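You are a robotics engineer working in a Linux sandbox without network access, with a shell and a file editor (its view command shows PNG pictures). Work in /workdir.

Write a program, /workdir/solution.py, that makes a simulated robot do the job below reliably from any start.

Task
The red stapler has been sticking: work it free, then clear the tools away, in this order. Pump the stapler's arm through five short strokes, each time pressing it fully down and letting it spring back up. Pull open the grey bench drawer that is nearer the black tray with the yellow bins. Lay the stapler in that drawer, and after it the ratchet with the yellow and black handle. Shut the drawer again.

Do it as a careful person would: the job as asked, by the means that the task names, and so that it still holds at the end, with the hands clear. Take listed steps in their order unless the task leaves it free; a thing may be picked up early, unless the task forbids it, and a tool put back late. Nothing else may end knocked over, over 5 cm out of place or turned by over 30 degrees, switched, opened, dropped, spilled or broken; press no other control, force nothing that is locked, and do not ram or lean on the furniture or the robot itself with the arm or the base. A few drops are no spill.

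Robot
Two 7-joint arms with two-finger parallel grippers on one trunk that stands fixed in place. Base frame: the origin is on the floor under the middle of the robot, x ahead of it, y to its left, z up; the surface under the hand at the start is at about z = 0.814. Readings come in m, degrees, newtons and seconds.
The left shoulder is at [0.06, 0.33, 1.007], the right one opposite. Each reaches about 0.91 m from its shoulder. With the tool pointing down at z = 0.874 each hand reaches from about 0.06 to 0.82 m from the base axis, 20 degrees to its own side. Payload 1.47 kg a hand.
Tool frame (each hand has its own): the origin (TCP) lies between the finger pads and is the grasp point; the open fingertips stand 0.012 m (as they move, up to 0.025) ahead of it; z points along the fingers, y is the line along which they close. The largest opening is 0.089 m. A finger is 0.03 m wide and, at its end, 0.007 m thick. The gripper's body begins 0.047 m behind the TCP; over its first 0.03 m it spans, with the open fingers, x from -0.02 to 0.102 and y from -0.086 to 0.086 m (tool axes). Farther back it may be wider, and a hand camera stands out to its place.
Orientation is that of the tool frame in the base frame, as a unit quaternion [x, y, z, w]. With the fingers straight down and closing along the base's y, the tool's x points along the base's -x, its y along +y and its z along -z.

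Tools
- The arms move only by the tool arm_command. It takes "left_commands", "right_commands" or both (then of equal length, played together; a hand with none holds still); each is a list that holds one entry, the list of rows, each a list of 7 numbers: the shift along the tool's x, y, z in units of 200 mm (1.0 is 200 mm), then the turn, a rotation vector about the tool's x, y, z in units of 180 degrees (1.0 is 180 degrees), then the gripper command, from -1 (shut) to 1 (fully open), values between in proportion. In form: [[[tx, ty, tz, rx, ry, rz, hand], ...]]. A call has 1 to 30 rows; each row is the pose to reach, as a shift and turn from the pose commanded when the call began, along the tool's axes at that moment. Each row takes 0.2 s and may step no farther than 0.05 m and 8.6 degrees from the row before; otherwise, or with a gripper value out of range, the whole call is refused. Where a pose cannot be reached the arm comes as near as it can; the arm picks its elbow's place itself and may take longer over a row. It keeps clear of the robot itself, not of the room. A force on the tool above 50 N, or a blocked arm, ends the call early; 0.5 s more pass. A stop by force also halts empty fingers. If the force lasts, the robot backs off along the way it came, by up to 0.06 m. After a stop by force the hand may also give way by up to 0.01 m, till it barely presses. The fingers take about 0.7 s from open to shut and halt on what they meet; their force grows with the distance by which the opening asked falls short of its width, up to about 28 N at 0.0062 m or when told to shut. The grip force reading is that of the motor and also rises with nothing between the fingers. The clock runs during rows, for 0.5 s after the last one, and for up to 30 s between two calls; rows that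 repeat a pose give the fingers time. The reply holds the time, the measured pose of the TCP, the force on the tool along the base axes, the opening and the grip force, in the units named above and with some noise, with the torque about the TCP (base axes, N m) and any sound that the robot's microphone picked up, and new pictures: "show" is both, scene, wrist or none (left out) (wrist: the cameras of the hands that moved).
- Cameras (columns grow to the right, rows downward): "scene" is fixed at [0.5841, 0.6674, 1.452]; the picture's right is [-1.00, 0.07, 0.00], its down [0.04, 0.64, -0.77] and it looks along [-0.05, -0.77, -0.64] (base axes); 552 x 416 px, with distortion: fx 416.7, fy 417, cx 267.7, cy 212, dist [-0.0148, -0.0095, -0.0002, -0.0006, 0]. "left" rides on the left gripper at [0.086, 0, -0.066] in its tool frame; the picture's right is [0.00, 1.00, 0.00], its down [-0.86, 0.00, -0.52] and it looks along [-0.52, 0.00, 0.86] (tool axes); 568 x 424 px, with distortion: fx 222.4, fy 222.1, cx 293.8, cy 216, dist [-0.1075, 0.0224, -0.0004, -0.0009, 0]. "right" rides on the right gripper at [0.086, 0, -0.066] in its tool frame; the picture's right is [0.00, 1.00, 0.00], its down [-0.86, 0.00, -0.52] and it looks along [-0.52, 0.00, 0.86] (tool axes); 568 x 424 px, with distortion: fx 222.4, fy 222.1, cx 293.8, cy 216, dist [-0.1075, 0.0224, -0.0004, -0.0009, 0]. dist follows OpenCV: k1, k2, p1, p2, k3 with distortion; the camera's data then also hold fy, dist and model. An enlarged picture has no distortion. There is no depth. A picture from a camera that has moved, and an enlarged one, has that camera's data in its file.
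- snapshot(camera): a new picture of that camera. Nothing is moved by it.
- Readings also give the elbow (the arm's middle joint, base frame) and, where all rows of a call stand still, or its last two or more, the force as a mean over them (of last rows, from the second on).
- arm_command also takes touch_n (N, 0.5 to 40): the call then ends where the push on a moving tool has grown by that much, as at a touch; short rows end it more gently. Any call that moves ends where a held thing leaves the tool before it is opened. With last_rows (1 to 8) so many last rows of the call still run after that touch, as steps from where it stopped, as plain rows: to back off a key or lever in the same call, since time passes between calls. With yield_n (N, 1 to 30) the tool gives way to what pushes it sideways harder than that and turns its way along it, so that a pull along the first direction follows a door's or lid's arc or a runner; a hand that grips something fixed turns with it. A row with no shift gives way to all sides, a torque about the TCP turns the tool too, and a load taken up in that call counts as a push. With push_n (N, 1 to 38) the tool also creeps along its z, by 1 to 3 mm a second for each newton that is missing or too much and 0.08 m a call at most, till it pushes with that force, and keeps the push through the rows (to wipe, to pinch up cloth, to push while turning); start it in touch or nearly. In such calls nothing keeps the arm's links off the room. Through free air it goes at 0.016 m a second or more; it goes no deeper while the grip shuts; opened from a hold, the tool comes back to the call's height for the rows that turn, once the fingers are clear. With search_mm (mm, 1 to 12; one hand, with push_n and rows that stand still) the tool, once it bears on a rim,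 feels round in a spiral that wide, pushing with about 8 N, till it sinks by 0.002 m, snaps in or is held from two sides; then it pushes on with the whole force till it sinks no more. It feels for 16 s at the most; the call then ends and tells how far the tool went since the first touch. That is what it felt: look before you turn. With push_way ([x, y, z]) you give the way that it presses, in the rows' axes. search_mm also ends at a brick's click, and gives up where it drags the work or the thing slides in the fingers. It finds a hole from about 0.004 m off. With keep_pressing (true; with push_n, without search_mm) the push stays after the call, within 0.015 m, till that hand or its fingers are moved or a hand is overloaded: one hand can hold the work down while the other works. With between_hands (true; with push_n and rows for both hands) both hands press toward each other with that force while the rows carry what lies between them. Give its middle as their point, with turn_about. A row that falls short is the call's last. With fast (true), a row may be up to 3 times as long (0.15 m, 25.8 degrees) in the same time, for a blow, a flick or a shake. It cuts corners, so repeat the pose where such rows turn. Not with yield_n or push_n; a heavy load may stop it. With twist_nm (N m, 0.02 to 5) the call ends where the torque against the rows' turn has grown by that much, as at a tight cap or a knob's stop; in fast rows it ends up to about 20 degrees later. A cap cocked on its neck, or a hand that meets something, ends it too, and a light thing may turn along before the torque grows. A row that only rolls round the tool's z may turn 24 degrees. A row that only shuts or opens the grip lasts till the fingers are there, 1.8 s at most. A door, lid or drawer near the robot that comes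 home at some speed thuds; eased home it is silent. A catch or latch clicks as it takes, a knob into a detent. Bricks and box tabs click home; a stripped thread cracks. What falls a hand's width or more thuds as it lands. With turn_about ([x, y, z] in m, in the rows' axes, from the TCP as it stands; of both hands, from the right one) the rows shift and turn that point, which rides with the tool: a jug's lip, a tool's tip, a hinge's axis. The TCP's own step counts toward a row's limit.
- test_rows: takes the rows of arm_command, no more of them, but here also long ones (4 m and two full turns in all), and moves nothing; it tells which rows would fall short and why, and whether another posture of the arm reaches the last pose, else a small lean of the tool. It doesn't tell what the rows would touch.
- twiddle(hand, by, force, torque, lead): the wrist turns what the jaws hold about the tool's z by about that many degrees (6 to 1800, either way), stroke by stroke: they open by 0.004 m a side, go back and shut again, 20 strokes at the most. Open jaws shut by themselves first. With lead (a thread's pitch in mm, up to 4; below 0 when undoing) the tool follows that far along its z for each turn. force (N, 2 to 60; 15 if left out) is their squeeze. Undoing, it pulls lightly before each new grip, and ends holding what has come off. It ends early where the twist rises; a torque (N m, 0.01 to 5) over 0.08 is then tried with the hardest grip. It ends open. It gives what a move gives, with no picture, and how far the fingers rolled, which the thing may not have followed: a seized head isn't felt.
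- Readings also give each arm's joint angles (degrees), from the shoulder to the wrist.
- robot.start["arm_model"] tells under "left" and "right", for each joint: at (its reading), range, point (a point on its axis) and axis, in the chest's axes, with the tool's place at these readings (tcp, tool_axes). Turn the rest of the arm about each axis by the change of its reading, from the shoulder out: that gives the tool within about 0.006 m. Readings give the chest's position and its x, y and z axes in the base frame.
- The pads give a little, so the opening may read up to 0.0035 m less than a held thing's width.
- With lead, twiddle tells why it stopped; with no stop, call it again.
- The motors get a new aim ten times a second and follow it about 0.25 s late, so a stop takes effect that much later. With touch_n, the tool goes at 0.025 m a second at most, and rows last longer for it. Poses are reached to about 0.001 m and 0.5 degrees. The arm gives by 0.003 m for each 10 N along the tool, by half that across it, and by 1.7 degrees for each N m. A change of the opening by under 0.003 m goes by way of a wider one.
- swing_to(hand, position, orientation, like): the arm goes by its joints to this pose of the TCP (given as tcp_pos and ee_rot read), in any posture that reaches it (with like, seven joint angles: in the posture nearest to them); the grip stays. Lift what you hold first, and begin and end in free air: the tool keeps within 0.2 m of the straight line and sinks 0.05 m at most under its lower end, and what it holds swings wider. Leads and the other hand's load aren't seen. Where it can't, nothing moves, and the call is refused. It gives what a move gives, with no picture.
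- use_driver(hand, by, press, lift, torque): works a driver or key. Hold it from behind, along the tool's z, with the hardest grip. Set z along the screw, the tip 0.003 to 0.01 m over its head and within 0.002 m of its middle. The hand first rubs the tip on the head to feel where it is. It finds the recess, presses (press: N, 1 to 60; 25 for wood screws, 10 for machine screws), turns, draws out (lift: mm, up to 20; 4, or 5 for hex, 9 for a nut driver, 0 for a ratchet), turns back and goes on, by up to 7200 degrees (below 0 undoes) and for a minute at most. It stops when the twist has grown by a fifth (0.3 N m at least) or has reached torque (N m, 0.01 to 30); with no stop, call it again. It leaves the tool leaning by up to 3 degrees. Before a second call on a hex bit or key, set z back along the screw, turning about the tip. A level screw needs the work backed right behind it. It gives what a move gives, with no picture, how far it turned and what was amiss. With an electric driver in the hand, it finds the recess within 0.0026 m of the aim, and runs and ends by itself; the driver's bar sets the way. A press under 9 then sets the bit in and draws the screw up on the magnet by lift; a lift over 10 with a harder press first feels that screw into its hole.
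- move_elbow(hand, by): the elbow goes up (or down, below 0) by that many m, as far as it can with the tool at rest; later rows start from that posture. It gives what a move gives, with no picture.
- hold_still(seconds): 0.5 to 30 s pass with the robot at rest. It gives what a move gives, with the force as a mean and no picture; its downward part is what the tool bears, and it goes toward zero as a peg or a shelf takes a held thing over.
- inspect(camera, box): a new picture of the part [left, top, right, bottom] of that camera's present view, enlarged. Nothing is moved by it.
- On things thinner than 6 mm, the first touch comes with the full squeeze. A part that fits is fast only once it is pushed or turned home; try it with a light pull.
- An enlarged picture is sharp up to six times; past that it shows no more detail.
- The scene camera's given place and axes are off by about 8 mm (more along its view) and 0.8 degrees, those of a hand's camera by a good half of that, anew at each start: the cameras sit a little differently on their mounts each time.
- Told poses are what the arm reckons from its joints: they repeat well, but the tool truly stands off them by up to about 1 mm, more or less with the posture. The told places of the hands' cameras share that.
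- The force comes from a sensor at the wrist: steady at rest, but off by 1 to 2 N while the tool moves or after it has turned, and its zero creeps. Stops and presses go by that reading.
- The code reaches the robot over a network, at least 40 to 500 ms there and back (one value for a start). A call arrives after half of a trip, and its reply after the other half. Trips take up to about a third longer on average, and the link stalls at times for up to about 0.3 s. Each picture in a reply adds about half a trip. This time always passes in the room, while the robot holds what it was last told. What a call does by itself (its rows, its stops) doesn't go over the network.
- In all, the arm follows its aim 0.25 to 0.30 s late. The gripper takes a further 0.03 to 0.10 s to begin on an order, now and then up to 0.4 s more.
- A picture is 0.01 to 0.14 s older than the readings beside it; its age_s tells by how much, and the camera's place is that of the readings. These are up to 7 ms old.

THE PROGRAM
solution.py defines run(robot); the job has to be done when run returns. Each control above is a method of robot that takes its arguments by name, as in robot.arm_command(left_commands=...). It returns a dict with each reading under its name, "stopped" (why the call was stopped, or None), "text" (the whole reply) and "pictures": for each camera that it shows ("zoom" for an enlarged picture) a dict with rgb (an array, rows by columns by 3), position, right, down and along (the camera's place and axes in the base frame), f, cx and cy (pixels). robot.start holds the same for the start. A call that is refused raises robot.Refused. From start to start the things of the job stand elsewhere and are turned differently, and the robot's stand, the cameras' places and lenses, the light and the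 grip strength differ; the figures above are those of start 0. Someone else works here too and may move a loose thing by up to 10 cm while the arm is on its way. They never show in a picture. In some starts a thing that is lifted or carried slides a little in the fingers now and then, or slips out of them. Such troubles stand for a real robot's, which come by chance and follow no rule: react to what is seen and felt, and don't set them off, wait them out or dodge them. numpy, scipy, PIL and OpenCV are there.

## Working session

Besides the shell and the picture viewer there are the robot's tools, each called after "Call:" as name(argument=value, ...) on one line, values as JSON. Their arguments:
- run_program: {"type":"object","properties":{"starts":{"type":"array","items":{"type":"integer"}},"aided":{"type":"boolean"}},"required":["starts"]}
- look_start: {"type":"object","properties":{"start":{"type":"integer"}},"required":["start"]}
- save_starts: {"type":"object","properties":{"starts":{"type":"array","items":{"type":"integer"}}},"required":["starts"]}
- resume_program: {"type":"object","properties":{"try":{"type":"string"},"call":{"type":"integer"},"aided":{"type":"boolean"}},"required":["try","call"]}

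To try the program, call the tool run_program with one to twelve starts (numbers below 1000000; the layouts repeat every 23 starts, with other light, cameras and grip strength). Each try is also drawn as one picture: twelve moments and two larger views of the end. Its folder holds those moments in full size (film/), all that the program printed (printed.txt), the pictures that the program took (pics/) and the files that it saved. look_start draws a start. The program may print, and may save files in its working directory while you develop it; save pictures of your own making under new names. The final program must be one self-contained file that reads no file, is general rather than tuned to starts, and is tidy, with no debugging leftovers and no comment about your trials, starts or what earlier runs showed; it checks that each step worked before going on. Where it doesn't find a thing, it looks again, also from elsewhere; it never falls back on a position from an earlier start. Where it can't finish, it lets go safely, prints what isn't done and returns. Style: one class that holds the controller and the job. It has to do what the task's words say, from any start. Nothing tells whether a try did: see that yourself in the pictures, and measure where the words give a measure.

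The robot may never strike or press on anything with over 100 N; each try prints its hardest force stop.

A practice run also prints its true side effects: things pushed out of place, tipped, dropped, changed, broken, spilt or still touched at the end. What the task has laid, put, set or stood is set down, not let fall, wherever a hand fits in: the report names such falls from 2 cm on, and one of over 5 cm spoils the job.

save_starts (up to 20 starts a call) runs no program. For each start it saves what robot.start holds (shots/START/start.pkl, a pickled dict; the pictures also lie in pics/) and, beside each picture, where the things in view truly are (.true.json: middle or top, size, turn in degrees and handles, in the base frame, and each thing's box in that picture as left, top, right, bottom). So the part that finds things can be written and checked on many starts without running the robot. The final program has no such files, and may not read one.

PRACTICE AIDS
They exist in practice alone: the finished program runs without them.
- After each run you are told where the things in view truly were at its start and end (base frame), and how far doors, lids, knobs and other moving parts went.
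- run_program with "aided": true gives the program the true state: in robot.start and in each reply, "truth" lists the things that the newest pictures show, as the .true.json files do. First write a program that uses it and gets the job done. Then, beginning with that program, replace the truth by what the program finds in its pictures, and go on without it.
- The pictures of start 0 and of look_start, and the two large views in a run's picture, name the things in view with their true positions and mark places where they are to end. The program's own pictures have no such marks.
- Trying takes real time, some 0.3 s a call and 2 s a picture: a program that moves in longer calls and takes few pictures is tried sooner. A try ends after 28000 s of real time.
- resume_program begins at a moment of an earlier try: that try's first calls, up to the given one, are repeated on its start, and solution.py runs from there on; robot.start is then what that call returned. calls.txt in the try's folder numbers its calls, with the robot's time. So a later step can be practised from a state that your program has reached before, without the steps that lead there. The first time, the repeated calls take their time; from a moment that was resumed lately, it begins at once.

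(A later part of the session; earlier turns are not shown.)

Call:
run_program(starts=[200,201,202,203,204,205,206,207,208,209,210,211], aided=false)

```text
start 200: the program ran to its end; ended at 264 s after 118 calls; force stops 0; side effects: none; picture: runs/021_start200/film.png
truly, at the start (base frame, m): stapler arm middle [0.579, -0.184, 0.867], turned to -0.0 degrees (shut 0.0, open 9.0); right bench drawer middle [0.91, -0.018, 0.679], slid to 0.0 (shut 0.0, open 0.36); stapler middle [0.58, -0.184, 0.842], turned -153.0 degrees; ratchet middle [0.69, -0.374, 0.842], turned 70.0 degrees; parts bin middle [0.414, -0.603, 0.877], turned -134.0 degrees; parts bin middle [0.533, -0.486, 0.877], turned -135.0 degrees
truly, at the end (base frame, m): stapler arm middle [0.911, -0.16, 0.69], turned to -0.0 degrees (shut 0.0, open 9.0); right bench drawer middle [0.91, -0.018, 0.679], slid to 0.0 (shut 0.0, open 0.36); parts bin middle [0.414, -0.603, 0.877], turned -134.0 degrees; parts bin middle [0.533, -0.486, 0.877], turned -135.0 degrees
truly, parts that move: stapler arm turns from 0 (shut) to 9 (open) degrees: -0 at the start, -0 to 9 on the way, -0 at the end; right bench drawer slides from 0 (shut) to 360 (open) mm: 0 at the start, 0 to 343.7 on the way, 0 at the end; tare key slides from 0 (shut) to 2 (open) mm: -0 at the start, -0 to -0 on the way, -0 at the end; scale power key slides from 0 (shut) to 2 (open) mm: -0 at the start, -0 to -0 on the way, -0 at the end; remote power key slides from 0 (shut) to 2 (open) mm: -0 at the start, -0 to -0 on the way, -0 at the end; down key slides from 0 (shut) to 2 (open) mm: -0 at the start, -0 to -0 on the way, -0 at the end; lift key slides from 0 (shut) to 2 (open) mm: -0 at the start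, -0 to -0 on the way, -0 at the end; come key slides from 0 (shut) to 2 (open) mm: -0 at the start, -0 to -0 on the way, -0 at the end

start 201: the program ran to its end; ended at 263 s after 119 calls; force stops 0; side effects: none; picture: runs/021_start201/film.png
truly, at the start (base frame, m): stapler arm middle [0.557, -0.132, 0.867], turned to -0.0 degrees (shut 0.0, open 9.0); right bench drawer middle [0.875, 0.018, 0.679], slid to 0.0 (shut 0.0, open 0.36); stapler middle [0.557, -0.134, 0.842], turned 62.0 degrees; ratchet middle [0.681, -0.3, 0.842], turned 57.0 degrees; parts bin middle [0.497, -0.45, 0.877], turned -135.0 degrees
truly, at the end (base frame, m): right bench drawer middle [0.875, 0.018, 0.679], slid to -0.0 (shut 0.0, open 0.36); parts bin middle [0.378, -0.568, 0.877], turned -134.0 degrees; parts bin middle [0.497, -0.45, 0.877], turned -135.0 degrees
truly, parts that move: stapler arm turns from 0 (shut) to 9 (open) degrees: -0 at the start, -0 to 9 on the way, -0 at the end; right bench drawer slides from 0 (shut) to 360 (open) mm: 0 at the start, 0 to 343.2 on the way, -0 at the end; tare key slides from 0 (shut) to 2 (open) mm: -0 at the start, -0 to -0 on the way, -0 at the end; remote power key slides from 0 (shut) to 2 (open) mm: -0 at the start, -0 to -0 on the way, -0 at the end; down key slides from 0 (shut) to 2 (open) mm: -0 at the start, -0 to -0 on the way, -0 at the end; scale power key slides from 0 (shut) to 2 (open) mm: -0 at the start, -0 to -0 on the way, -0 at the end; lift key slides from 0 (shut) to 2 (open) mm: -0 at the start, -0 to -0 on the way, -0 at the end; come key slides from 0 (shut) to 2 (open) mm: -0 at the start, -0 to -0 on the way, -0 at the end

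start 202: the program ran to its end; ended at 234 s after 116 calls; force stops 0; side effects: none; picture: runs/021_start202/film.png
truly, at the start (base frame, m): stapler arm middle [0.721, -0.077, 0.867], turned to -0.0 degrees (shut 0.0, open 9.0); right bench drawer middle [0.875, 0.018, 0.679], slid to 0.0 (shut 0.0, open 0.36); stapler middle [0.72, -0.076, 0.842], turned -52.0 degrees; ratchet middle [0.692, -0.37, 0.842], turned 53.0 degrees; parts bin middle [0.497, -0.45, 0.877], turned -135.0 degrees
truly, at the end (base frame, m): right bench drawer middle [0.875, 0.018, 0.679], slid to 0.0 (shut 0.0, open 0.36); parts bin middle [0.378, -0.568, 0.877], turned -134.0 degrees; parts bin middle [0.497, -0.45, 0.877], turned -135.0 degrees
truly, parts that move: stapler arm turns from 0 (shut) to 9 (open) degrees: -0 at the start, -0 to 9 on the way, -0 at the end; right bench drawer slides from 0 (shut) to 360 (open) mm: 0 at the start, 0 to 343.9 on the way, 0 at the end; tare key slides from 0 (shut) to 2 (open) mm: -0 at the start, -0 to -0 on the way, -0 at the end; scale power key slides from 0 (shut) to 2 (open) mm: -0 at the start, -0 to -0 on the way, -0 at the end; down key slides from 0 (shut) to 2 (open) mm: -0 at the start, -0 to -0 on the way, -0 at the end; remote power key slides from 0 (shut) to 2 (open) mm: -0 at the start, -0 to -0 on the way, -0 at the end; come key slides from 0 (shut) to 2 (open) mm: -0 at the start, -0 to -0 on the way, -0 at the end; lift key slides from 0 (shut) to 2 (open) mm: -0 at the start, -0 to -0 on the way, -0 at the end

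start 203: the program ran to its end; ended at 253 s after 119 calls; force stops 1, the hardest at 50 N; side effects: none; picture: runs/021_start203/film.png
truly, at the start (base frame, m): stapler arm middle [0.633, -0.143, 0.867], turned to -0.0 degrees (shut 0.0, open 9.0); right bench drawer middle [0.839, -0.018, 0.679], slid to 0.0 (shut 0.0, open 0.36); stapler middle [0.633, -0.142, 0.842], turned -102.0 degrees; ratchet middle [0.562, -0.299, 0.842], turned -68.0 degrees; parts bin middle [0.462, -0.486, 0.877], turned -135.0 degrees
truly, at the end (base frame, m): right bench drawer middle [0.839, -0.018, 0.679], slid to 0.0 (shut 0.0, open 0.36); parts bin middle [0.343, -0.603, 0.877], turned -134.0 degrees; parts bin middle [0.462, -0.486, 0.877], turned -135.0 degrees
truly, parts that move: stapler arm turns from 0 (shut) to 9 (open) degrees: -0 at the start, -0 to 9 on the way, -0 at the end; right bench drawer slides from 0 (shut) to 360 (open) mm: 0 at the start, 0 to 346.2 on the way, 0 at the end; tare key slides from 0 (shut) to 2 (open) mm: -0 at the start, -0 to -0 on the way, -0 at the end; scale power key slides from 0 (shut) to 2 (open) mm: -0 at the start, -0 to -0 on the way, -0 at the end; remote power key slides from 0 (shut) to 2 (open) mm: -0 at the start, -0 to -0 on the way, -0 at the end; down key slides from 0 (shut) to 2 (open) mm: -0 at the start, -0 to -0 on the way, -0 at the end; come key slides from 0 (shut) to 2 (open) mm: -0 at the start, -0 to -0 on the way, -0 at the end; lift key slides from 0 (shut) to 2 (open) mm: -0 at the start, -0 to -0 on the way, -0 at the end

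start 204: the program ran to its end; ended at 336 s after 175 calls; force stops 0; side effects: none; picture: runs/021_start204/film.png
truly, at the start (base frame, m): stapler arm middle [0.882, -0.09, 0.867], turned to -0.0 degrees (shut 0.0, open 9.0); right bench drawer middle [0.706, 0.081, 0.679], slid to 0.0 (shut 0.0, open 0.36); stapler middle [0.883, -0.09, 0.842], turned 171.0 degrees; ratchet middle [0.805, -0.188, 0.842], turned -10.0 degrees; scale power key middle [0.622, 0.04, 0.869], slid to -0.0 (shut 0.0, open 0.002); tare key middle [0.622, 0.0, 0.869], slid to -0.0 (shut 0.0, open 0.002); parts scale middle [0.725, 0.115, 0.863], turned -90.0 degrees
truly, at the end (base frame, m): stapler arm middle [0.642, -0.035, 0.69], turned to -0.0 degrees (shut 0.0, open 9.0); right bench drawer middle [0.706, 0.081, 0.679], slid to 0.0 (shut 0.0, open 0.36); stapler middle [0.642, -0.034, 0.665], turned -75.0 degrees; nut middle [0.63, 0.523, 0.844], turned 25.0 degrees; print key middle [0.655, 0.655, 0.901], slid to -0.0 (shut 0.0, open 0.002); nut middle [0.652, 0.565, 0.844], turned -21.0 degrees; nut middle [0.658, 0.532, 0.844], turned 2.0 degrees; steel parts dish middle [0.66, 0.535, 0.847], turned -90.0 degrees; printer power key middle [0.655, 0.735, 0.901], slid to -0.0 (shut 0.0, open 0.002); nut middle [0.69, 0.546, 0.844], turned -44.0 degrees
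truly, parts that move: stapler arm turns from 0 (shut) to 9 (open) degrees: -0 at the start, -0 to 9 on the way, -0 at the end; right bench drawer slides from 0 (shut) to 360 (open) mm: 0 at the start, 0 to 222.4 on the way, 0 at the end; scale power key slides from 0 (shut) to 2 (open) mm: -0 at the start, -0 to -0 on the way, -0 at the end; tare key slides from 0 (shut) to 2 (open) mm: -0 at the start, -0 to -0 on the way, -0 at the end; print key slides from 0 (shut) to 2 (open) mm: -0 at the start, -0 to -0 on the way, -0 at the end; remote power key slides from 0 (shut) to 2 (open) mm: -0 at the start, -0 to -0 on the way, -0 at the end; down key slides from 0 (shut) to 2 (open) mm: -0 at the start, -0 to -0 on the way, -0 at the end; lift key slides from 0 (shut) to 2 (open) mm: -0 at the start, -0 to -0 on the way, -0 at the end

start 205: the program ran to its end; ended at 249 s after 116 calls; force stops 0; side effects: none; picture: runs/021_start205/film.png
truly, at the start (base frame, m): stapler arm middle [0.805, -0.231, 0.867], turned to -0.0 degrees (shut 0.0, open 9.0); right bench drawer middle [0.945, 0.018, 0.679], slid to 0.0 (shut 0.0, open 0.36); stapler middle [0.806, -0.232, 0.842], turned 128.0 degrees; ratchet middle [0.557, -0.187, 0.842], turned -134.0 degrees; parts bin middle [0.449, -0.568, 0.877], turned -134.0 degrees; parts bin middle [0.568, -0.45, 0.877], turned -135.0 degrees
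truly, at the end (base frame, m): stapler arm middle [0.941, -0.12, 0.69], turned to -0.0 degrees (shut 0.0, open 9.0); right bench drawer middle [0.945, 0.018, 0.679], slid to 0.0 (shut 0.0, open 0.36); parts bin middle [0.449, -0.568, 0.877], turned -134.0 degrees; parts bin middle [0.568, -0.45, 0.877], turned -135.0 degrees
truly, parts that move: stapler arm turns from 0 (shut) to 9 (open) degrees: -0 at the start, -0 to 9 on the way, -0 at the end; right bench drawer slides from 0 (shut) to 360 (open) mm: 0 at the start, 0 to 345.9 on the way, 0 at the end; remote power key slides from 0 (shut) to 2 (open) mm: -0 at the start, -0 to -0 on the way, -0 at the end; tare key slides from 0 (shut) to 2 (open) mm: -0 at the start, -0 to -0 on the way, -0 at the end; down key slides from 0 (shut) to 2 (open) mm: -0 at the start, -0 to -0 on the way, -0 at the end; lift key slides from 0 (shut) to 2 (open) mm: -0 at the start, -0 to -0 on the way, -0 at the end; come key slides from 0 (shut) to 2 (open) mm: -0 at the start, -0 to -0 on the way, -0 at the end; scale power key slides from 0 (shut) to 2 (open) mm: -0 at the start, -0 to -0 on the way, -0 at the end

start 206: the program ran to its end; ended at 269 s after 135 calls; force stops 0; side effects: none; picture: runs/021_start206/film.png
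truly, at the start (base frame, m): stapler arm middle [0.593, -0.507, 0.867], turned to -0.0 degrees (shut 0.0, open 9.0); right bench drawer middle [0.698, -0.23, 0.679], slid to 0.0 (shut 0.0, open 0.36); stapler middle [0.593, -0.508, 0.842], turned 101.0 degrees; ratchet middle [0.695, -0.733, 0.842], turned 8.0 degrees; parts bin middle [0.321, -0.698, 0.877], turned -135.0 degrees; tare key middle [0.582, -0.228, 0.869], slid to -0.0 (shut 0.0, open 0.002); scale power key middle [0.61, -0.2, 0.869], slid to -0.0 (shut 0.0, open 0.002); parts scale middle [0.735, -0.219, 0.863], turned -135.0 degrees
truly, at the end (base frame, m): stapler arm middle [0.83, -0.19, 0.69], turned to -0.0 degrees (shut 0.0, open 9.0); right bench drawer middle [0.698, -0.23, 0.679], slid to 0.0 (shut 0.0, open 0.36); stapler middle [0.831, -0.19, 0.665], turned 180.0 degrees; ratchet middle [0.733, -0.317, 0.665], turned 60.0 degrees; parts bin middle [0.321, -0.698, 0.877], turned -135.0 degrees; parts bin middle [0.202, -0.815, 0.877], turned -134.0 degrees
truly, parts that move: stapler arm turns from 0 (shut) to 9 (open) degrees: -0 at the start, -0 to 9 on the way, -0 at the end; right bench drawer slides from 0 (shut) to 360 (open) mm: 0 at the start, 0 to 329.7 on the way, 0 at the end; tare key slides from 0 (shut) to 2 (open) mm: -0 at the start, -0 to -0 on the way, -0 at the end; scale power key slides from 0 (shut) to 2 (open) mm: -0 at the start, -0 to -0 on the way, -0 at the end; remote power key slides from 0 (shut) to 2 (open) mm: -0 at the start, -0 to -0 on the way, -0 at the end; down key slides from 0 (shut) to 2 (open) mm: -0 at the start, -0 to -0 on the way, -0 at the end; lift key slides from 0 (shut) to 2 (open) mm: -0 at the start, -0 to -0 on the way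, -0 at the end; come key slides from 0 (shut) to 2 (open) mm: -0 at the start, -0 to -0 on the way, -0 at the end

start 207: the program ran to its end; ended at 267 s after 114 calls; force stops 0; side effects: none; picture: runs/021_start207/film.png
truly, at the start (base frame, m): stapler arm middle [0.636, -0.138, 0.867], turned to -0.0 degrees (shut 0.0, open 9.0); right bench drawer middle [0.875, -0.053, 0.679], slid to 0.0 (shut 0.0, open 0.36); stapler middle [0.636, -0.139, 0.842], turned 75.0 degrees; ratchet middle [0.738, -0.373, 0.842], turned 112.0 degrees; parts bin middle [0.497, -0.521, 0.877], turned -135.0 degrees
truly, at the end (base frame, m): stapler arm middle [0.884, -0.202, 0.69], turned to -0.0 degrees (shut 0.0, open 9.0); right bench drawer middle [0.875, -0.053, 0.679], slid to -0.0 (shut 0.0, open 0.36); ratchet middle [0.761, -0.075, 0.665], turned -120.0 degrees; parts bin middle [0.378, -0.638, 0.877], turned -134.0 degrees; parts bin middle [0.497, -0.521, 0.877], turned -135.0 degrees
truly, parts that move: stapler arm turns from 0 (shut) to 9 (open) degrees: -0 at the start, -0 to 9 on the way, -0 at the end; right bench drawer slides from 0 (shut) to 360 (open) mm: 0 at the start, 0 to 346.4 on the way, -0 at the end; tare key slides from 0 (shut) to 2 (open) mm: -0 at the start, -0 to -0 on the way, -0 at the end; scale power key slides from 0 (shut) to 2 (open) mm: -0 at the start, -0 to -0 on the way, -0 at the end; remote power key slides from 0 (shut) to 2 (open) mm: -0 at the start, -0 to -0 on the way, -0 at the end; down key slides from 0 (shut) to 2 (open) mm: -0 at the start, -0 to -0 on the way, -0 at the end; lift key slides from 0 (shut) to 2 (open) mm: -0 at the start, -0 to -0 on the way, -0 at the end; come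 key slides from 0 (shut) to 2 (open) mm: -0 at the start, -0 to -0 on the way, -0 at the end

start 208: the program ran to its end; ended at 262 s after 115 calls; force stops 0; side effects: none; picture: runs/021_start208/film.png
truly, at the start (base frame, m): stapler arm middle [0.722, -0.348, 0.867], turned to -0.0 degrees (shut 0.0, open 9.0); right bench drawer middle [0.945, -0.053, 0.679], slid to 0.0 (shut 0.0, open 0.36); stapler middle [0.723, -0.348, 0.842], turned 172.0 degrees; ratchet middle [0.627, -0.21, 0.842], turned 38.0 degrees; parts bin middle [0.449, -0.638, 0.877], turned -134.0 degrees; parts bin middle [0.568, -0.521, 0.877], turned -135.0 degrees
truly, at the end (base frame, m): stapler arm middle [0.937, -0.186, 0.69], turned to -0.0 degrees (shut 0.0, open 9.0); right bench drawer middle [0.945, -0.053, 0.679], slid to -0.0 (shut 0.0, open 0.36); parts bin middle [0.449, -0.638, 0.877], turned -134.0 degrees; parts bin middle [0.568, -0.521, 0.877], turned -135.0 degrees
truly, parts that move: stapler arm turns from 0 (shut) to 9 (open) degrees: -0 at the start, -0 to 9 on the way, -0 at the end; right bench drawer slides from 0 (shut) to 360 (open) mm: 0 at the start, 0 to 344.6 on the way, -0 at the end; tare key slides from 0 (shut) to 2 (open) mm: -0 at the start, -0 to -0 on the way, -0 at the end; scale power key slides from 0 (shut) to 2 (open) mm: -0 at the start, -0 to -0 on the way, -0 at the end; remote power key slides from 0 (shut) to 2 (open) mm: -0 at the start, -0 to -0 on the way, -0 at the end; down key slides from 0 (shut) to 2 (open) mm: -0 at the start, -0 to -0 on the way, -0 at the end; lift key slides from 0 (shut) to 2 (open) mm: -0 at the start, -0 to -0 on the way, -0 at the end; come key slides from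 0 (shut) to 2 (open) mm: -0 at the start, -0 to -0 on the way, -0 at the end

start 209: the program ran to its end; ended at 224 s after 120 calls; force stops 0; side effects: none; picture: runs/021_start209/film.png
truly, at the start (base frame, m): stapler arm middle [0.764, -0.137, 0.867], turned to -0.0 degrees (shut 0.0, open 9.0); right bench drawer middle [0.981, -0.018, 0.679], slid to 0.0 (shut 0.0, open 0.36); stapler middle [0.763, -0.136, 0.842], turned -15.0 degrees; ratchet middle [0.627, -0.28, 0.842], turned 147.0 degrees
truly, at the end (base frame, m): stapler arm middle [0.965, -0.168, 0.69], turned to -0.0 degrees (shut 0.0, open 9.0); right bench drawer middle [0.981, -0.018, 0.679], slid to -0.0 (shut 0.0, open 0.36); ratchet middle [0.869, -0.044, 0.665], turned -119.0 degrees; parts bin middle [0.484, -0.603, 0.877], turned -134.0 degrees; parts bin middle [0.603, -0.486, 0.877], turned -135.0 degrees
truly, parts that move: stapler arm turns from 0 (shut) to 9 (open) degrees: -0 at the start, -0 to 9 on the way, -0 at the end; right bench drawer slides from 0 (shut) to 360 (open) mm: 0 at the start, 0 to 343.8 on the way, -0 at the end; tare key slides from 0 (shut) to 2 (open) mm: -0 at the start, -0 to -0 on the way, -0 at the end; scale power key slides from 0 (shut) to 2 (open) mm: -0 at the start, -0 to -0 on the way, -0 at the end; remote power key slides from 0 (shut) to 2 (open) mm: -0 at the start, -0 to -0 on the way, -0 at the end; down key slides from 0 (shut) to 2 (open) mm: -0 at the start, -0 to -0 on the way, -0 at the end; lift key slides from 0 (shut) to 2 (open) mm: -0 at the start, -0 to -0 on the way, -0 at the end; come key slides from 0 (shut) to 2 (open) mm: -0 at the start, -0 to -0 on the way, -0 at the end

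start 210: the program ran to its end; ended at 236 s after 112 calls; force stops 0; side effects: none; picture: runs/021_start210/film.png
truly, at the start (base frame, m): stapler arm middle [0.628, -0.317, 0.867], turned to -0.0 degrees (shut 0.0, open 9.0); right bench drawer middle [0.875, -0.053, 0.679], slid to 0.0 (shut 0.0, open 0.36); stapler middle [0.628, -0.318, 0.842], turned 74.0 degrees; ratchet middle [0.798, -0.505, 0.842], turned 86.0 degrees; parts bin middle [0.378, -0.638, 0.877], turned -134.0 degrees; parts bin middle [0.497, -0.521, 0.877], turned -135.0 degrees
truly, at the end (base frame, m): right bench drawer middle [0.875, -0.053, 0.679], slid to -0.0 (shut 0.0, open 0.36); parts bin middle [0.378, -0.638, 0.877], turned -134.0 degrees; parts bin middle [0.497, -0.521, 0.877], turned -135.0 degrees
truly, parts that move: stapler arm turns from 0 (shut) to 9 (open) degrees: -0 at the start, -0 to 9 on the way, -0 at the end; right bench drawer slides from 0 (shut) to 360 (open) mm: 0 at the start, 0 to 345.7 on the way, -0 at the end; tare key slides from 0 (shut) to 2 (open) mm: -0 at the start, -0 to -0 on the way, -0 at the end; scale power key slides from 0 (shut) to 2 (open) mm: -0 at the start, -0 to -0 on the way, -0 at the end; remote power key slides from 0 (shut) to 2 (open) mm: -0 at the start, -0 to -0 on the way, -0 at the end; down key slides from 0 (shut) to 2 (open) mm: -0 at the start, -0 to -0 on the way, -0 at the end; lift key slides from 0 (shut) to 2 (open) mm: -0 at the start, -0 to -0 on the way, -0 at the end; come key slides from 0 (shut) to 2 (open) mm: -0 at the start, -0 to -0 on the way, -0 at the end

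start 211: the program ran to its end; ended at 318 s after 160 calls; force stops 0; side effects: none; picture: runs/021_start211/film.png
truly, at the start (base frame, m): stapler arm middle [0.919, -0.38, 0.867], turned to -0.0 degrees (shut 0.0, open 9.0); right bench drawer middle [0.91, -0.018, 0.679], slid to 0.0 (shut 0.0, open 0.36); stapler middle [0.917, -0.38, 0.842], turned -5.0 degrees; ratchet middle [0.65, -0.242, 0.842], turned 70.0 degrees; parts bin middle [0.533, -0.486, 0.877], turned -135.0 degrees; parts bin middle [0.414, -0.603, 0.877], turned -134.0 degrees
truly, at the end (base frame, m): right bench drawer middle [0.91, -0.018, 0.679], slid to -0.0 (shut 0.0, open 0.36); parts bin middle [0.412, -0.604, 0.877], turned -133.0 degrees; parts bin middle [0.527, -0.485, 0.877], turned -131.0 degrees
truly, parts that move: stapler arm turns from 0 (shut) to 9 (open) degrees: -0 at the start, -0 to 9 on the way, -0 at the end; right bench drawer slides from 0 (shut) to 360 (open) mm: 0 at the start, 0 to 343.2 on the way, -0 at the end; tare key slides from 0 (shut) to 2 (open) mm: -0 at the start, -0 to -0 on the way, -0 at the end; scale power key slides from 0 (shut) to 2 (open) mm: -0 at the start, -0 to -0 on the way, -0 at the end; remote power key slides from 0 (shut) to 2 (open) mm: -0 at the start, -0 to -0 on the way, -0 at the end; down key slides from 0 (shut) to 2 (open) mm: -0 at the start, -0 to -0 on the way, -0 at the end; lift key slides from 0 (shut) to 2 (open) mm: -0 at the start, -0 to -0 on the way, -0 at the end; come key slides from 0 (shut) to 2 (open) mm: -0 at the start, -0 to -0 on the way, -0 at the end
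```

```bash
cd /workdir && for d in runs/021_*; do echo "$d: $(cat $d/printed.txt | head -c 400)"; done; ls runs/021_start203; cat runs/021_start203/calls.txt | cut -c1-200 | head -130
```

```text
runs/021_start200: 
runs/021_start201: 
runs/021_start202: 
runs/021_start203: 
runs/021_start204: 
runs/021_start205: 
runs/021_start206: 
runs/021_start207: 
runs/021_start208: 
runs/021_start209: 
runs/021_start210: 
runs/021_start211: 
calls.txt
film
film.png
pics
printed.txt
solution.py
1 3.4 s swing_to
2 7.1 s swing_to
3 7.3 s snapshot
4 12.9 s arm_command
5 13.2 s snapshot
6 16.4 s arm_command
7 16.7 s snapshot
8 20.5 s arm_command
9 20.7 s snapshot
10 26.5 s swing_to
11 28.1 s arm_command
12 29.0 s arm_command
13 29.3 s snapshot
14 31.7 s arm_command
15 34.5 s arm_command
16 34.8 s snapshot
17 36.4 s arm_command
18 37.6 s arm_command
19 39.0 s arm_command
20 39.3 s snapshot
21 40.9 s arm_command
22 42.2 s arm_command
23 43.6 s arm_command
24 43.8 s snapshot
25 45.5 s arm_command
26 46.8 s arm_command
27 48.2 s arm_command
28 48.5 s snapshot
29 50.3 s arm_command
30 51.5 s arm_command
31 54.4 s arm_command
32 56.2 s arm_command
33 56.4 s snapshot
34 58.8 s arm_command
35 61.7 s arm_command
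36 61.9 s snapshot
37 63.6 s arm_command
38 64.7 s arm_command
39 66.2 s arm_command
40 66.5 s snapshot
41 68.0 s arm_command
42 69.2 s arm_command
43 70.6 s arm_command
44 70.9 s snapshot
45 78.2 s arm_command
46 79.9 s arm_command
47 82.1 s swing_to
48 83.6 s arm_command
49 85.8 s arm_command
50 87.2 s arm_command
51 87.5 s snapshot
52 88.8 s arm_command
53 91.2 s arm_command
54 92.5 s arm_command
55 98.7 s arm_command
56 100.9 s arm_command
57 102.5 s arm_command
58 103.9 s arm_command
59 104.1 s snapshot
60 107.8 s arm_command
61 113.3 s arm_command
62 115.0 s arm_command
63 115.3 s snapshot
64 118.4 s arm_command
65 118.6 s snapshot
66 122.1 s arm_command
67 122.4 s snapshot
68 132.2 s arm_command
69 135.6 s arm_command
70 135.8 s snapshot
71 139.8 s arm_command
72 141.4 s arm_command
73 141.7 s snapshot
74 146.6 s arm_command
75 150.2 s arm_command
76 153.0 s arm_command
77 156.6 s arm_command
78 157.9 s arm_command
79 159.3 s arm_command
80 161.9 s arm_command
81 164.8 s arm_command
82 166.3 s arm_command
83 166.6 s snapshot
84 170.8 s arm_command
85 171.1 s snapshot
86 174.8 s arm_command
87 178.7 s arm_command
88 179.0 s snapshot
89 183.1 s arm_command
90 184.7 s arm_command
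91 185.0 s snapshot
92 192.1 s arm_command
93 193.3 s arm_command
94 196.9 s arm_command
95 199.6 s arm_command
96 203.3 s arm_command
97 204.6 s arm_command
98 206.1 s arm_command
99 208.6 s arm_command
100 210.6 s arm_command
101 212.2 s arm_command
102 212.5 s snapshot
103 217.9 s arm_command
104 219.1 s arm_command
105 221.2 s swing_to
106 222.8 s arm_command
107 224.9 s arm_command
108 226.3 s arm_command
109 226.5 s snapshot
110 227.6 s arm_command
111 230.2 s arm_command
112 231.8 s arm_command
113 238.0 s arm_command
114 242.3 s arm_command
115 244.2 s arm_command
116 245.8 s arm_command
117 247.2 s arm_command
118 247.5 s snapshot
119 252.8 s arm_command
```

```bash
cd /workdir && cat src/a_head.py src/b_robot.py
```

```text
"""Pump the red stapler five times, then shut it and the ratchet away in the bench drawer.

Things on the bench are given in the bench frame: its origin is on the floor under the middle
of the shut drawer's handle, u runs along the front edge away from the yellow bins, n points
out of the bench and z up. The frame itself, like the tools, is found with a hand camera.
"""
import itertools
from collections import Counter, namedtuple

import cv2
import numpy as np
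from scipy import ndimage
from scipy.optimize import least_squares
from scipy.spatial.transform import Rotation

X, Y, UP = np.eye(3)

# The robot (m, radians). Seen from the front of the bench, the tools lie to the right of the drawer.
TOOL_HAND, OTHER_HAND = "right", "left"
UPPER_ARM, FOREARM = 0.2977, 0.3512
UPPER_CRANK, FORE_CRANK = np.radians([10.16, 12.75])
WRIST_OFFSET, TOOL_LENGTH, FULL_OPENING = 0.076, 0.247, 0.089
HAND_CAMERA = np.array([0.086, 0.0, -0.066])
HOVER = 0.07
ROBOT_PLATE, COLUMN_RADIUS = np.array([[-0.12, -0.456, 0.68], [0.176, 0.456, 0.745]]), 0.14

# The bench and its fittings (bench frame); boxes are [low corner, high corner].
TOP_Z, FRONT_N = 0.826, -0.047
TRAVEL_Z, SWING_Z = TOP_Z + 0.10, TOP_Z + 0.21
MAT_FRONT, MAT_BACK, MAT_SIDE = -0.068, -0.761, -0.471
SCALE = np.array([[-0.116, -0.354, TOP_Z], [0.184, -0.084, 0.900]])
LANE = -0.18  # where a tool can pass the scale and leave the bench top over the open drawer
FITTINGS = [
    SCALE,
    [[-0.84, -0.40, TOP_Z], [-0.527, -0.13, 0.941]],   # yellow bins
    [[0.20, -0.38, TOP_Z], [0.42, -0.07, 0.96]],       # blue bin
    [[-1.10, -0.80, TOP_Z], [-0.86, -0.62, 1.19]],     # tablet stand
]
CARCASS = [
    [[-1.10, -0.79, 0.754], [1.20, FRONT_N, TOP_Z]],
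    [[-1.10, -0.79, 0.0], [-0.25, FRONT_N, 0.76]],
    [[0.25, -0.79, 0.0], [1.20, -0.035, 0.76]],
]

# The drawer, as it stands when shut.
HANDLE_Z, HANDLE_THICK, HANDLE_OPENING = 0.700, 0.012, 0.032
PANEL_OUT, PANEL_IN, PANEL_HALF, RIM_Z = -0.037, -0.056, 0.245, 0.745
FLOOR_Z, FLOOR_HALF, WIDE_OPEN = 0.649, 0.227, 0.348
MAP_CORNER, MAP_CELL = np.array([-0.24, -0.18]), 0.002

Pose = namedtuple("Pose", "p R")

# A tool's own frame has x along it (to the stapler's nose, to the ratchet's head) and z up from
# what it lies on. Its grips are places along x, the nearest to its centre of mass first.
Kind = namedtuple("Kind", "name size grip_width grip_height grips")
STAPLER = Kind("stapler", (0.150, 0.038, 0.058), 0.038, 0.022, (-0.006, 0.007, -0.019, 0.02, -0.032))
RATCHET = Kind("ratchet", (0.200, 0.034, 0.032), 0.016, 0.016, (0.037,))

# Cross-sections of the stapler's red cap (x, half width, bottom, top), and the spot on it to press.
CAP = [(-0.0719, 0.0116, 0.0277, 0.0389), (-0.0670, 0.0170, 0.0271, 0.0409), (-0.0302, 0.0175, 0.0270, 0.0525),
       (0.0049, 0.0190, 0.0345, 0.0569), (0.0398, 0.0176, 0.0389, 0.0585), (0.0614, 0.0160, 0.0431, 0.0572),
       (0.0679, 0.0082, 0.0439, 0.0546)]
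HINGE, FULL_DIP = np.array([-0.06, 0.0, 0.024]), np.radians(9)
PRESS_SPOT, STROKE, STROKES = np.array([0.041, 0.0, 0.057]), 0.015, 5
STOP_FORCE = 9  # N, well over what the arm's spring pushes back with
SIDE_GRIP = 0.049  # an opening that holds a stapler on its side without making a stroke

# Where a tool lies: its middle over the surface under it (bench frame), its heading, its roll about x,
# and how far the stapler's arm is down.
Place = namedtuple("Place", "p yaw roll dip", defaults=(0.0, 0.0))

# A pose of the hand in a tool's own frame, with the opening that the fingers come with.
Grip = namedtuple("Grip", "p R opening")


def dot(a, b):
    return np.einsum("...i,...i", a, b)


def unit(v):
    return v / np.maximum(np.sqrt(dot(v, v)), 1e-9)[..., None]


def turn(axis, angle):
    """Rotation matrices about an axis, for one angle or for many (radians)."""
    vectors = np.asarray(angle, float)[..., None] * axis
    return Rotation.from_rotvec(vectors.reshape(-1, 3)).as_matrix().reshape(vectors.shape + (3,))


def wrap(angle):
    return (angle + np.pi) % (2 * np.pi) - np.pi


def combos(*values):
    """Every combination of the given values, as one array for each argument."""
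    return np.array(list(itertools.product(*values)), float).T


def box_distance(points, box):
    """Signed distance from points to an upright box."""
    beyond = np.array([np.abs(values - (low + high) / 2) - (high - low) / 2
                       for values, low, high in zip(np.moveaxis(points, -1, 0), *box)])
    return np.linalg.norm(np.maximum(beyond, 0), axis=0) + np.minimum(beyond.max(axis=0), 0)


def size_as_it_lies(kind, roll):
    length, width, height = kind.size
    return np.array([length, height, width] if roll else kind.size)


def box_points(kind, roll):
    """Points along the long edges of the box round a tool, in its own frame."""
    return combos(np.linspace(-0.5, 0.5, 7), (-0.5, 0.5), (0, 1)).T * size_as_it_lies(kind, roll)


def placed(points, place):
    """Points of a tool's own frame in the bench frame, for one place or for many."""
    return place.p[..., None, :] + points @ turn(UP, -np.asarray(place.yaw))


def apart(a, b):
    """How far a tool has moved between two places; infinite if it has rolled or the first is unknown."""
    if a is None or a.roll != b.roll:
        return np.inf
    return np.linalg.norm(a.p - b.p) + 0.04 * abs(wrap(a.yaw - b.yaw))


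class Job:
    """The robot's controller and the job that it does."""

    class Trouble(Exception):
        """A step did not work out."""

    def __init__(self, robot):
        self.robot = robot
        self.state = dict(robot.start)
        chest = np.array(robot.start["chest position"])
        self.arms = robot.start["arm_model"]
        self.shoulder = {hand: chest + arm["point"][0] for hand, arm in self.arms.items()}
        self.opening = {hand: FULL_OPENING for hand in self.arms}
        self.mount = {hand: np.zeros(6) for hand in self.arms}
        self.bench = None
        self.drawer = 0.0
        self.pull = None
        self.handle_bias = {}
        self.floor_map = None
        self.places = {}
        self.trust = {}
        self.hidden_at = None
        self.lifts = Counter()
        self.misses = 0
        self.strokes = 0

    # ------------------------------------------------------------------ frames and reach

    def to_bench(self, points):
        return (np.asarray(points, float) - self.bench.p) @ self.bench.R

    def to_base(self, points):
        return np.asarray(points, float) @ self.bench.R.T + self.bench.p

    def posture(self, hand, poses):
        """Elbow-up postures for tool poses: joint angles, spare reach, elbow and wrist places."""
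        shoulder = self.shoulder[hand]
        p, R = poses.p.reshape(-1, 1, 3), poses.R.reshape(-1, 1, 3, 3)
        z = R[..., 2]
        roll = np.radians(np.arange(-164, 165, 8.0))[None]
        offset = np.cos(roll)[..., None] * R[..., 0] - np.sin(roll)[..., None] * R[..., 1]
        wrist = p - TOOL_LENGTH * z - WRIST_OFFSET * offset - shoulder
        span = np.sqrt(dot(wrist, wrist))
        out = unit(wrist * [1, 1, 0])

        def corner(beside, opposite):
            return np.arccos(np.clip((beside**2 + span**2 - opposite**2) / (2 * beside * span), -1, 1))

        def leaning(angle):
            return np.sin(angle)[..., None] * out + np.cos(angle)[..., None] * UP

        slope = np.arccos(wrist[..., 2] / span)
        upper = slope - corner(UPPER_ARM, FOREARM)
        fore = slope + corner(FOREARM, UPPER_ARM) + FORE_CRANK
        fore_axis, hinge, side = leaning(fore), np.cross(offset, z), np.cross(UP, out)
        twist = np.arctan2(dot(np.cross(side, hinge), fore_axis), dot(side, hinge))
        misfit = np.abs(np.arctan2(dot(fore_axis, hinge), dot(fore_axis, offset)))
        best = np.arange(len(span)), np.argmin(misfit + 0.05 * np.abs(twist), axis=1)
        joints = np.degrees(np.stack(np.broadcast_arrays(
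            np.arctan2(out[..., 1], out[..., 0]), upper - UPPER_CRANK, 0.0, fore - upper + UPPER_CRANK,
            twist, np.arccos(np.clip(dot(fore_axis, z), -1, 1)), roll), axis=-1)[best])
        sound = ((misfit[best] < 0.17) & (joints[:, 3] < 160) & (np.abs(joints[:, 4]) < 150)
                 & (joints[:, 5] > 10) & (np.linalg.norm(wrist[best][:, :2], axis=1) > 0.12))
        joints[:, ::2] *= np.sign(self.arms[hand]["axis"][0][2])
        spare = np.where(sound, UPPER_ARM + FOREARM - span[best], -1.0)
        return joints, spare, shoulder + UPPER_ARM * leaning(upper)[best], shoulder + wrist[best]

    @staticmethod
    def tip_ahead(opening):
        """How far the fingertips stand ahead of the TCP at an opening."""
        return 0.025 - 0.013 * (opening / FULL_OPENING) ** 3

    def hand_balls(self, opening):
        """Balls (x, y, z, radius) in the tool frame that cover the hand; the fingers' twelve come first."""
        tip, half = self.tip_ahead(opening), opening / 2
        fourfold = [(0.013, half + 0.0035, tip - 0.0035, 0.0035), (0.010, half + 0.007, tip - 0.017, 0.007),
                    (0.006, half + 0.008, tip - 0.045, 0.011), (0.014, 0.042, -0.057, 0.011),
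                    (0.006, 0.026 + 0.92 * half, tip - 0.056 - 0.1 * half, 0.011),
                    (0.006, 0.044 + 0.83 * half, tip - 0.066 - 0.2 * half, 0.009)]
        twofold = [(0, 0.016, -0.073, 0.030), (0, 0.022, -0.115, 0.036)]
        single = [(-0.040, 0, -0.100, 0.028), (0.092, 0, -0.082, 0.023), (0.060, 0, -0.105, 0.012),
                  (0, 0, -0.165, 0.054), (0, 0, -0.220, 0.044), (0, 0, -0.265, 0.046)]
        return np.array([(a * x, b * y, z, r) for x, y, z, r in fourfold for a in (-1, 1) for b in (-1, 1)]
                        + [(x, b * y, z, r) for x, y, z, r in twofold for b in (-1, 1)] + single)

    @staticmethod
    def drawer_walls(out):
        return [[[-PANEL_HALF, out + PANEL_IN, 0.62], [PANEL_HALF, out + PANEL_OUT, RIM_Z]],
                [[-FLOOR_HALF - 0.01, -0.5, 0.62], [-FLOOR_HALF, out + PANEL_IN, RIM_Z - 0.005]],
                [[FLOOR_HALF, -0.5, 0.62], [FLOOR_HALF + 0.01, out + PANEL_IN, RIM_Z - 0.005]]]

    def clearance(self, points, drawer):
        """Distances from bench points to the robot's plate, the drawer and all that is fixed but the bench top."""
        gaps = box_distance(self.to_base(points), ROBOT_PLATE)
        for box in FITTINGS + CARCASS[1:] + self.drawer_walls(drawer):
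            gaps = np.minimum(gaps, box_distance(points, box))
        return gaps

    def distance_to(self, kind, points):
        place = self.places[kind]
        size = size_as_it_lies(kind, place.roll)
        return box_distance((points - place.p) @ turn(UP, place.yaw), [size * [-0.5, -0.5, 0], size * [0.5, 0.5, 0.95]])

    def assess(self, hand, poses, opening, drawer=None, touching=None, holding=None):
        """For tool poses: joint angles, spare reach, and the room between the arm and what is around it."""
        joints, spare, elbow, wrist = self.posture(hand, poses)
        balls = self.hand_balls(opening)
        centres = poses.p.reshape(-1, 1, 3) + balls[:, :3] @ poses.R.reshape(-1, 3, 3).transpose(0, 2, 1)
        forearm = wrist[:, None] + np.linspace(0, 1, 4)[:, None] * (elbow - wrist)[:, None]
        centres = self.to_bench(np.concatenate([centres, forearm], axis=1))
        finger = np.arange(centres.shape[1]) < 12
        gaps = np.minimum(self.clearance(centres, self.drawer if drawer is None else drawer),
                          box_distance(centres, CARCASS[0]) + 0.03 * (finger & (centres[..., 2] > TOP_Z)))
        for other in self.arms.keys() - {hand}:
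            beside = centres - self.to_bench(self.shoulder[other])
            gaps = np.minimum(gaps, np.hypot(beside[..., 0], beside[..., 1]) - COLUMN_RADIUS)
        for kind in self.places.keys() - {holding}:
            gaps = np.minimum(gaps, self.distance_to(kind, centres) + 0.06 * finger * (kind is touching))
        return joints, spare, (gaps - np.r_[balls[:, 3], 0.075, 0.075, 0.075, 0.06]).min(1)

    def hand_at(self, place, grip, lift=0.0):
        """The hand's pose for a grip on a tool at one place, or at many."""
        p = placed(np.asarray(grip.p)[..., None, :], place)[..., 0, :]
        return Pose(self.to_base(p + lift * UP), self.bench.R @ turn(UP, place.yaw) @ grip.R)

    # ------------------------------------------------------------------ moving

    def call(self, control, **arguments):
        reply = getattr(self.robot, control)(**arguments)
        self.state.update(reply)
        return reply

    def pose(self, hand):
        return Pose(np.array(self.state[hand + "_tcp_pos"], float),
                    Rotation.from_quat(self.state[hand + "_ee_rot"]).as_matrix())

    def width(self, hand):
        return self.state[hand + "_grip_width"]

    def force(self, hand):
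        return np.array(self.state[hand + "_force"], float)

    def follow(self, hand, poses, **options):
        """Send tool poses as rows, one each, till they are done or a call is stopped."""
        grip = float(np.clip(2 * self.opening[hand] / FULL_OPENING - 1, -1, 1))
        poses = list(poses)
        while True:
            here = self.pose(hand)
            poses = self.line(here, poses[0], 0.045)[:-1][:20] + poses
            rows = [[*((pose.p - here.p) @ here.R / 0.2).tolist(),
                     *(Rotation.from_matrix(here.R.T @ pose.R).as_rotvec() / np.pi).tolist(), grip]
                    for pose in poses[:30]]
            rows = list(itertools.takewhile(lambda row: np.linalg.norm(row[3:6]) < 0.9, rows))
            reply = self.call("arm_command", **{hand + "_commands": [rows]}, **options)
            poses = poses[len(rows):]
            if reply["stopped"] or not poses:
                return reply

    @staticmethod
    def line(start, end, step):
        """Evenly spaced poses after start, up to end."""
        swivel = Rotation.from_matrix(end.R @ start.R.T).as_rotvec()
        count = int(max(np.linalg.norm(end.p - start.p) / step, np.linalg.norm(swivel) / np.radians(8))) + 1
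        return [Pose(start.p + part * (end.p - start.p), turn(swivel, part) @ start.R)
                for part in np.arange(1, count + 1) / count]

    def move(self, hand, goal, step=0.03, **options):
        return self.follow(hand, self.line(self.pose(hand), goal, step), **options)

    def shift(self, hand, by, step=0.03, **options):
        here = self.pose(hand)
        return self.move(hand, Pose(here.p + by, here.R), step, **options)

    def set_fingers(self, hand, opening):
        self.opening[hand] = opening
        return self.follow(hand, [self.pose(hand)] * 2)

    def is_at(self, hand, goal, within=0.006):
        here = self.pose(hand)
        return (np.linalg.norm(here.p - goal.p) < within
                and Rotation.from_matrix(here.R @ goal.R.T).magnitude() < np.radians(3))

    def passable(self, hand, poses):
        """Whether the arm can run through these poses in one posture, clear of what is around it."""
        joints, spare, room = self.assess(hand, Pose(*map(np.array, zip(*poses))), self.opening[hand])
        joints = np.vstack([self.state[hand + "_joint angles"], joints])
        return (spare.min() > -0.002 and room.min() > min(0.012, room[0], room[-1]) - 0.002
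                and np.abs(np.diff(joints, axis=0)).max() < 60)

    def aloft(self, hand, pose, height):
        """The pose raised to a height, and drawn in toward the shoulder as far as reach asks."""
        inward = unit((self.shoulder[hand] - pose.p) * [1, 1, 0])
        places = pose.p + max(height - pose.p[2], 0) * UP + np.arange(0, 0.2, 0.01)[:, None] * inward
        return Pose(places[np.argmax(self.posture(hand, Pose(places, pose.R))[1] > 0.002)], pose.R)

    def swing_over(self, hand, goal):
        """Take the empty hand to a pose by a high swing, which also sets the elbow upright."""
        here = self.pose(hand)
        if here.p[2] < SWING_Z:
            self.move(hand, self.aloft(hand, here, TRAVEL_Z))
            self.move(hand, self.aloft(hand, here, SWING_Z))
        above = self.aloft(hand, goal, SWING_Z)
        self.call("swing_to", hand=hand, position=above.p.tolist(), like=self.posture(hand, above)[0][0].tolist(),
                  orientation=Rotation.from_matrix(above.R).as_quat().tolist())
        if goal.p[2] < SWING_Z:
            self.move(hand, self.aloft(hand, goal, TRAVEL_Z))
            self.move(hand, goal)

    def travel(self, hand, goal):
        """Take the empty hand to a pose: straight over the tools where it can, else by a high swing."""
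        here = self.pose(hand)
        low = TRAVEL_Z if np.linalg.norm((goal.p - here.p)[:2]) > 0.04 else 0.0
        corners = [here, self.aloft(hand, here, low), self.aloft(hand, goal, low), goal]
        poses = [pose for a, b in zip(corners, corners[1:]) for pose in self.line(a, b, 0.035)]
        if self.bench is not None and self.passable(hand, poses):
            self.follow(hand, poses)
        if not self.is_at(hand, goal, 0.012):
            self.swing_over(hand, goal)
        if not self.is_at(hand, goal) and not self.state["stopped"]:
            self.move(hand, goal)
        if not self.is_at(hand, goal, 0.012):
            raise self.Trouble(f"the {hand} hand did not get where it was sent")

    def park(self, hand):
        side = np.sign(self.shoulder[hand][1])
        self.travel(hand, Pose(self.shoulder[hand] + [0.27, 0.19 * side, 0.10],
                               turn(UP, 0.6 * side) @ turn(X, np.pi)))

    # ------------------------------------------------------------------ pictures

    @staticmethod
    def camera_pose(target, distance, heading, slant, roll):
        """Tool poses that put a point in the part of the hand camera's view that the fingers leave free."""
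        sight = turn(UP, heading) @ turn(Y, -slant) @ turn(UP, roll) @ turn(X, np.pi)
        R = sight @ turn(Y, np.radians(17))
        return Pose(target - np.asarray(distance)[..., None] * sight[..., 2] - R @ HAND_CAMERA, R)

    def look_at(self, hand, target, distance, slant=0.0, roll=0.0, veer=0.0):
        """Take a picture of a bench point from as near to the asked view (degrees) as the arm allows."""
        target = self.to_base(target)
        away = target - self.shoulder[hand]
        slants, rolls, veers, ranges = combos(range(-20, 61, 5), range(-90, 91, 15), (0, veer / 2, veer),
                                              distance * np.array([0.85, 1, 1.2, 1.5]))
        poses = self.camera_pose(target, ranges, np.arctan2(away[1], away[0]) + np.radians(veers),
                                 np.radians(slants), np.radians(rolls))
        _, spare, room = self.assess(hand, poses, FULL_OPENING)
        cost = (np.abs(slants - slant) + 0.4 * np.abs(rolls - roll) + 0.4 * np.abs(veers - veer)
                + 60 * np.abs(ranges / distance - 1))
        cost[(spare < 0.01) | (room < 0.03) | (poses.p[:, 2] < TRAVEL_Z)] = np.inf
        if np.isinf(cost.min()):
            raise self.Trouble("no place to look from")
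        self.travel(hand, Pose(poses.p[cost.argmin()], poses.R[cost.argmin()]))
        if self.opening[hand] < FULL_OPENING:
            self.set_fingers(hand, FULL_OPENING)
        return self.picture(hand)

    def picture(self, hand):
        """A hand camera's picture, with the ray of each pixel and a mask of what the hand leaves in view."""
        view = dict(self.call("snapshot", camera=hand)["pictures"][hand], hand=hand)
        rows, columns = np.indices(view["rgb"].shape[:2])
        pixels = np.stack([columns, rows], axis=-1).astype(np.float32)
        lens = np.array([[view["f"], 0, view["cx"]], [0, view.get("fy", view["f"]), view["cy"]], [0, 0, 1]])
        flat = cv2.undistortPoints(pixels.reshape(-1, 1, 2), lens, np.array(view.get("dist", np.zeros(5)), float))
        view["rays"] = np.dstack([flat.reshape(pixels.shape), np.ones(rows.shape)])

        tool, half, tip = self.pose(hand), self.width(hand) / 2, self.tip_ahead(self.width(hand))
        finger = [(x, half + y, tip + z) for x in (-0.017, 0.017)
                  for y, z in ((-0.002, 0.002), (0.011, 0.002), (0.022, -0.047), (-0.002, -0.047))]
        palm = [(0.016, y, z) for y, z in ((half, tip - 0.045), (half + 0.022, tip - 0.045), (0.078, -0.046),
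                                           (0.078, -0.07), (0, -0.07), (0, -0.04))]
        hidden = np.zeros(rows.shape, np.uint8)
        for part, side in itertools.product((finger, palm), (1, -1)):
            corners = self.project(view, tool.p + (np.array(part) * [1, side, 1]) @ tool.R.T)
            cv2.fillConvexPoly(hidden, cv2.convexHull(corners.astype(np.int32)), 1)
        view["free"] = hidden == 0
        return view

    def camera(self, view):
        """Where the camera stood for a picture, corrected by what is known of its mount."""
        axes = np.column_stack([view["right"], view["down"], view["along"]])
        error = self.mount[view["hand"]]
        return Pose(view["position"] + axes @ error[:3], axes @ turn(error[3:], 1.0))

    def project(self, view, points):
        """The pixels (column, row) at which base-frame points show."""
        camera = self.camera(view)
        local = (points - camera.p) @ camera.R
        x, y = np.moveaxis(np.clip(local[..., :2] / np.maximum(local[..., 2:], 1e-3), -4, 4), -1, 0)
        k1, k2, p1, p2, k3 = view.get("dist", np.zeros(5))
        r2 = np.minimum(x * x + y * y, 4.0)
        radial = 1 + r2 * (k1 + r2 * (k2 + r2 * k3))
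        x, y = x * radial + 2 * p1 * x * y + p2 * (r2 + 2 * x * x), y * radial + p1 * (r2 + 2 * y * y) + 2 * p2 * x * y
        return np.stack([view["f"] * x + view["cx"], view.get("fy", view["f"]) * y + view["cy"]], axis=-1)

    def on_level(self, view, rays, height):
        """Where camera rays meet a level plane, in the bench frame."""
        camera = self.camera(view)
        rays = rays @ camera.R.T
        return self.to_bench(camera.p + rays * (height - camera.p[2]) / np.minimum(rays[..., 2:], -1e-3))

    @staticmethod
    def sample(image, pixels):
        """An image's values at a 2-D array of pixels; zero outside of it."""
        return cv2.remap(np.asarray(image, np.float32), pixels.astype(np.float32), None, cv2.INTER_LINEAR)

    @staticmethod
    def brightness(view):
        return np.log(view["rgb"].mean(axis=2) + 8.0)

    @staticmethod
    def yellow(view):
        """How yellow each pixel is, from 0 to 1."""
        r, g, b = np.moveaxis(cv2.GaussianBlur(view["rgb"].astype(np.float32), (0, 0), 0.7), -1, 0)
        return np.clip(4 * (g - b - 0.8 * np.abs(r - g)) / (g + 40) - 0.2, 0, 1)

    @staticmethod
    def red(view):
        """Which pixels are red; faint reflections beside a stronger red are left out."""
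        r, g, b = np.moveaxis(cv2.GaussianBlur(view["rgb"].astype(np.float32), (0, 0), 0.7), -1, 0)
        strength = (r - g) * ((r - g > 0.22 * r + 8) & (np.abs(g - b) < 0.33 * (r - g) + 2))
        return strength > 0.4 * ndimage.maximum_filter(strength, 15)
```

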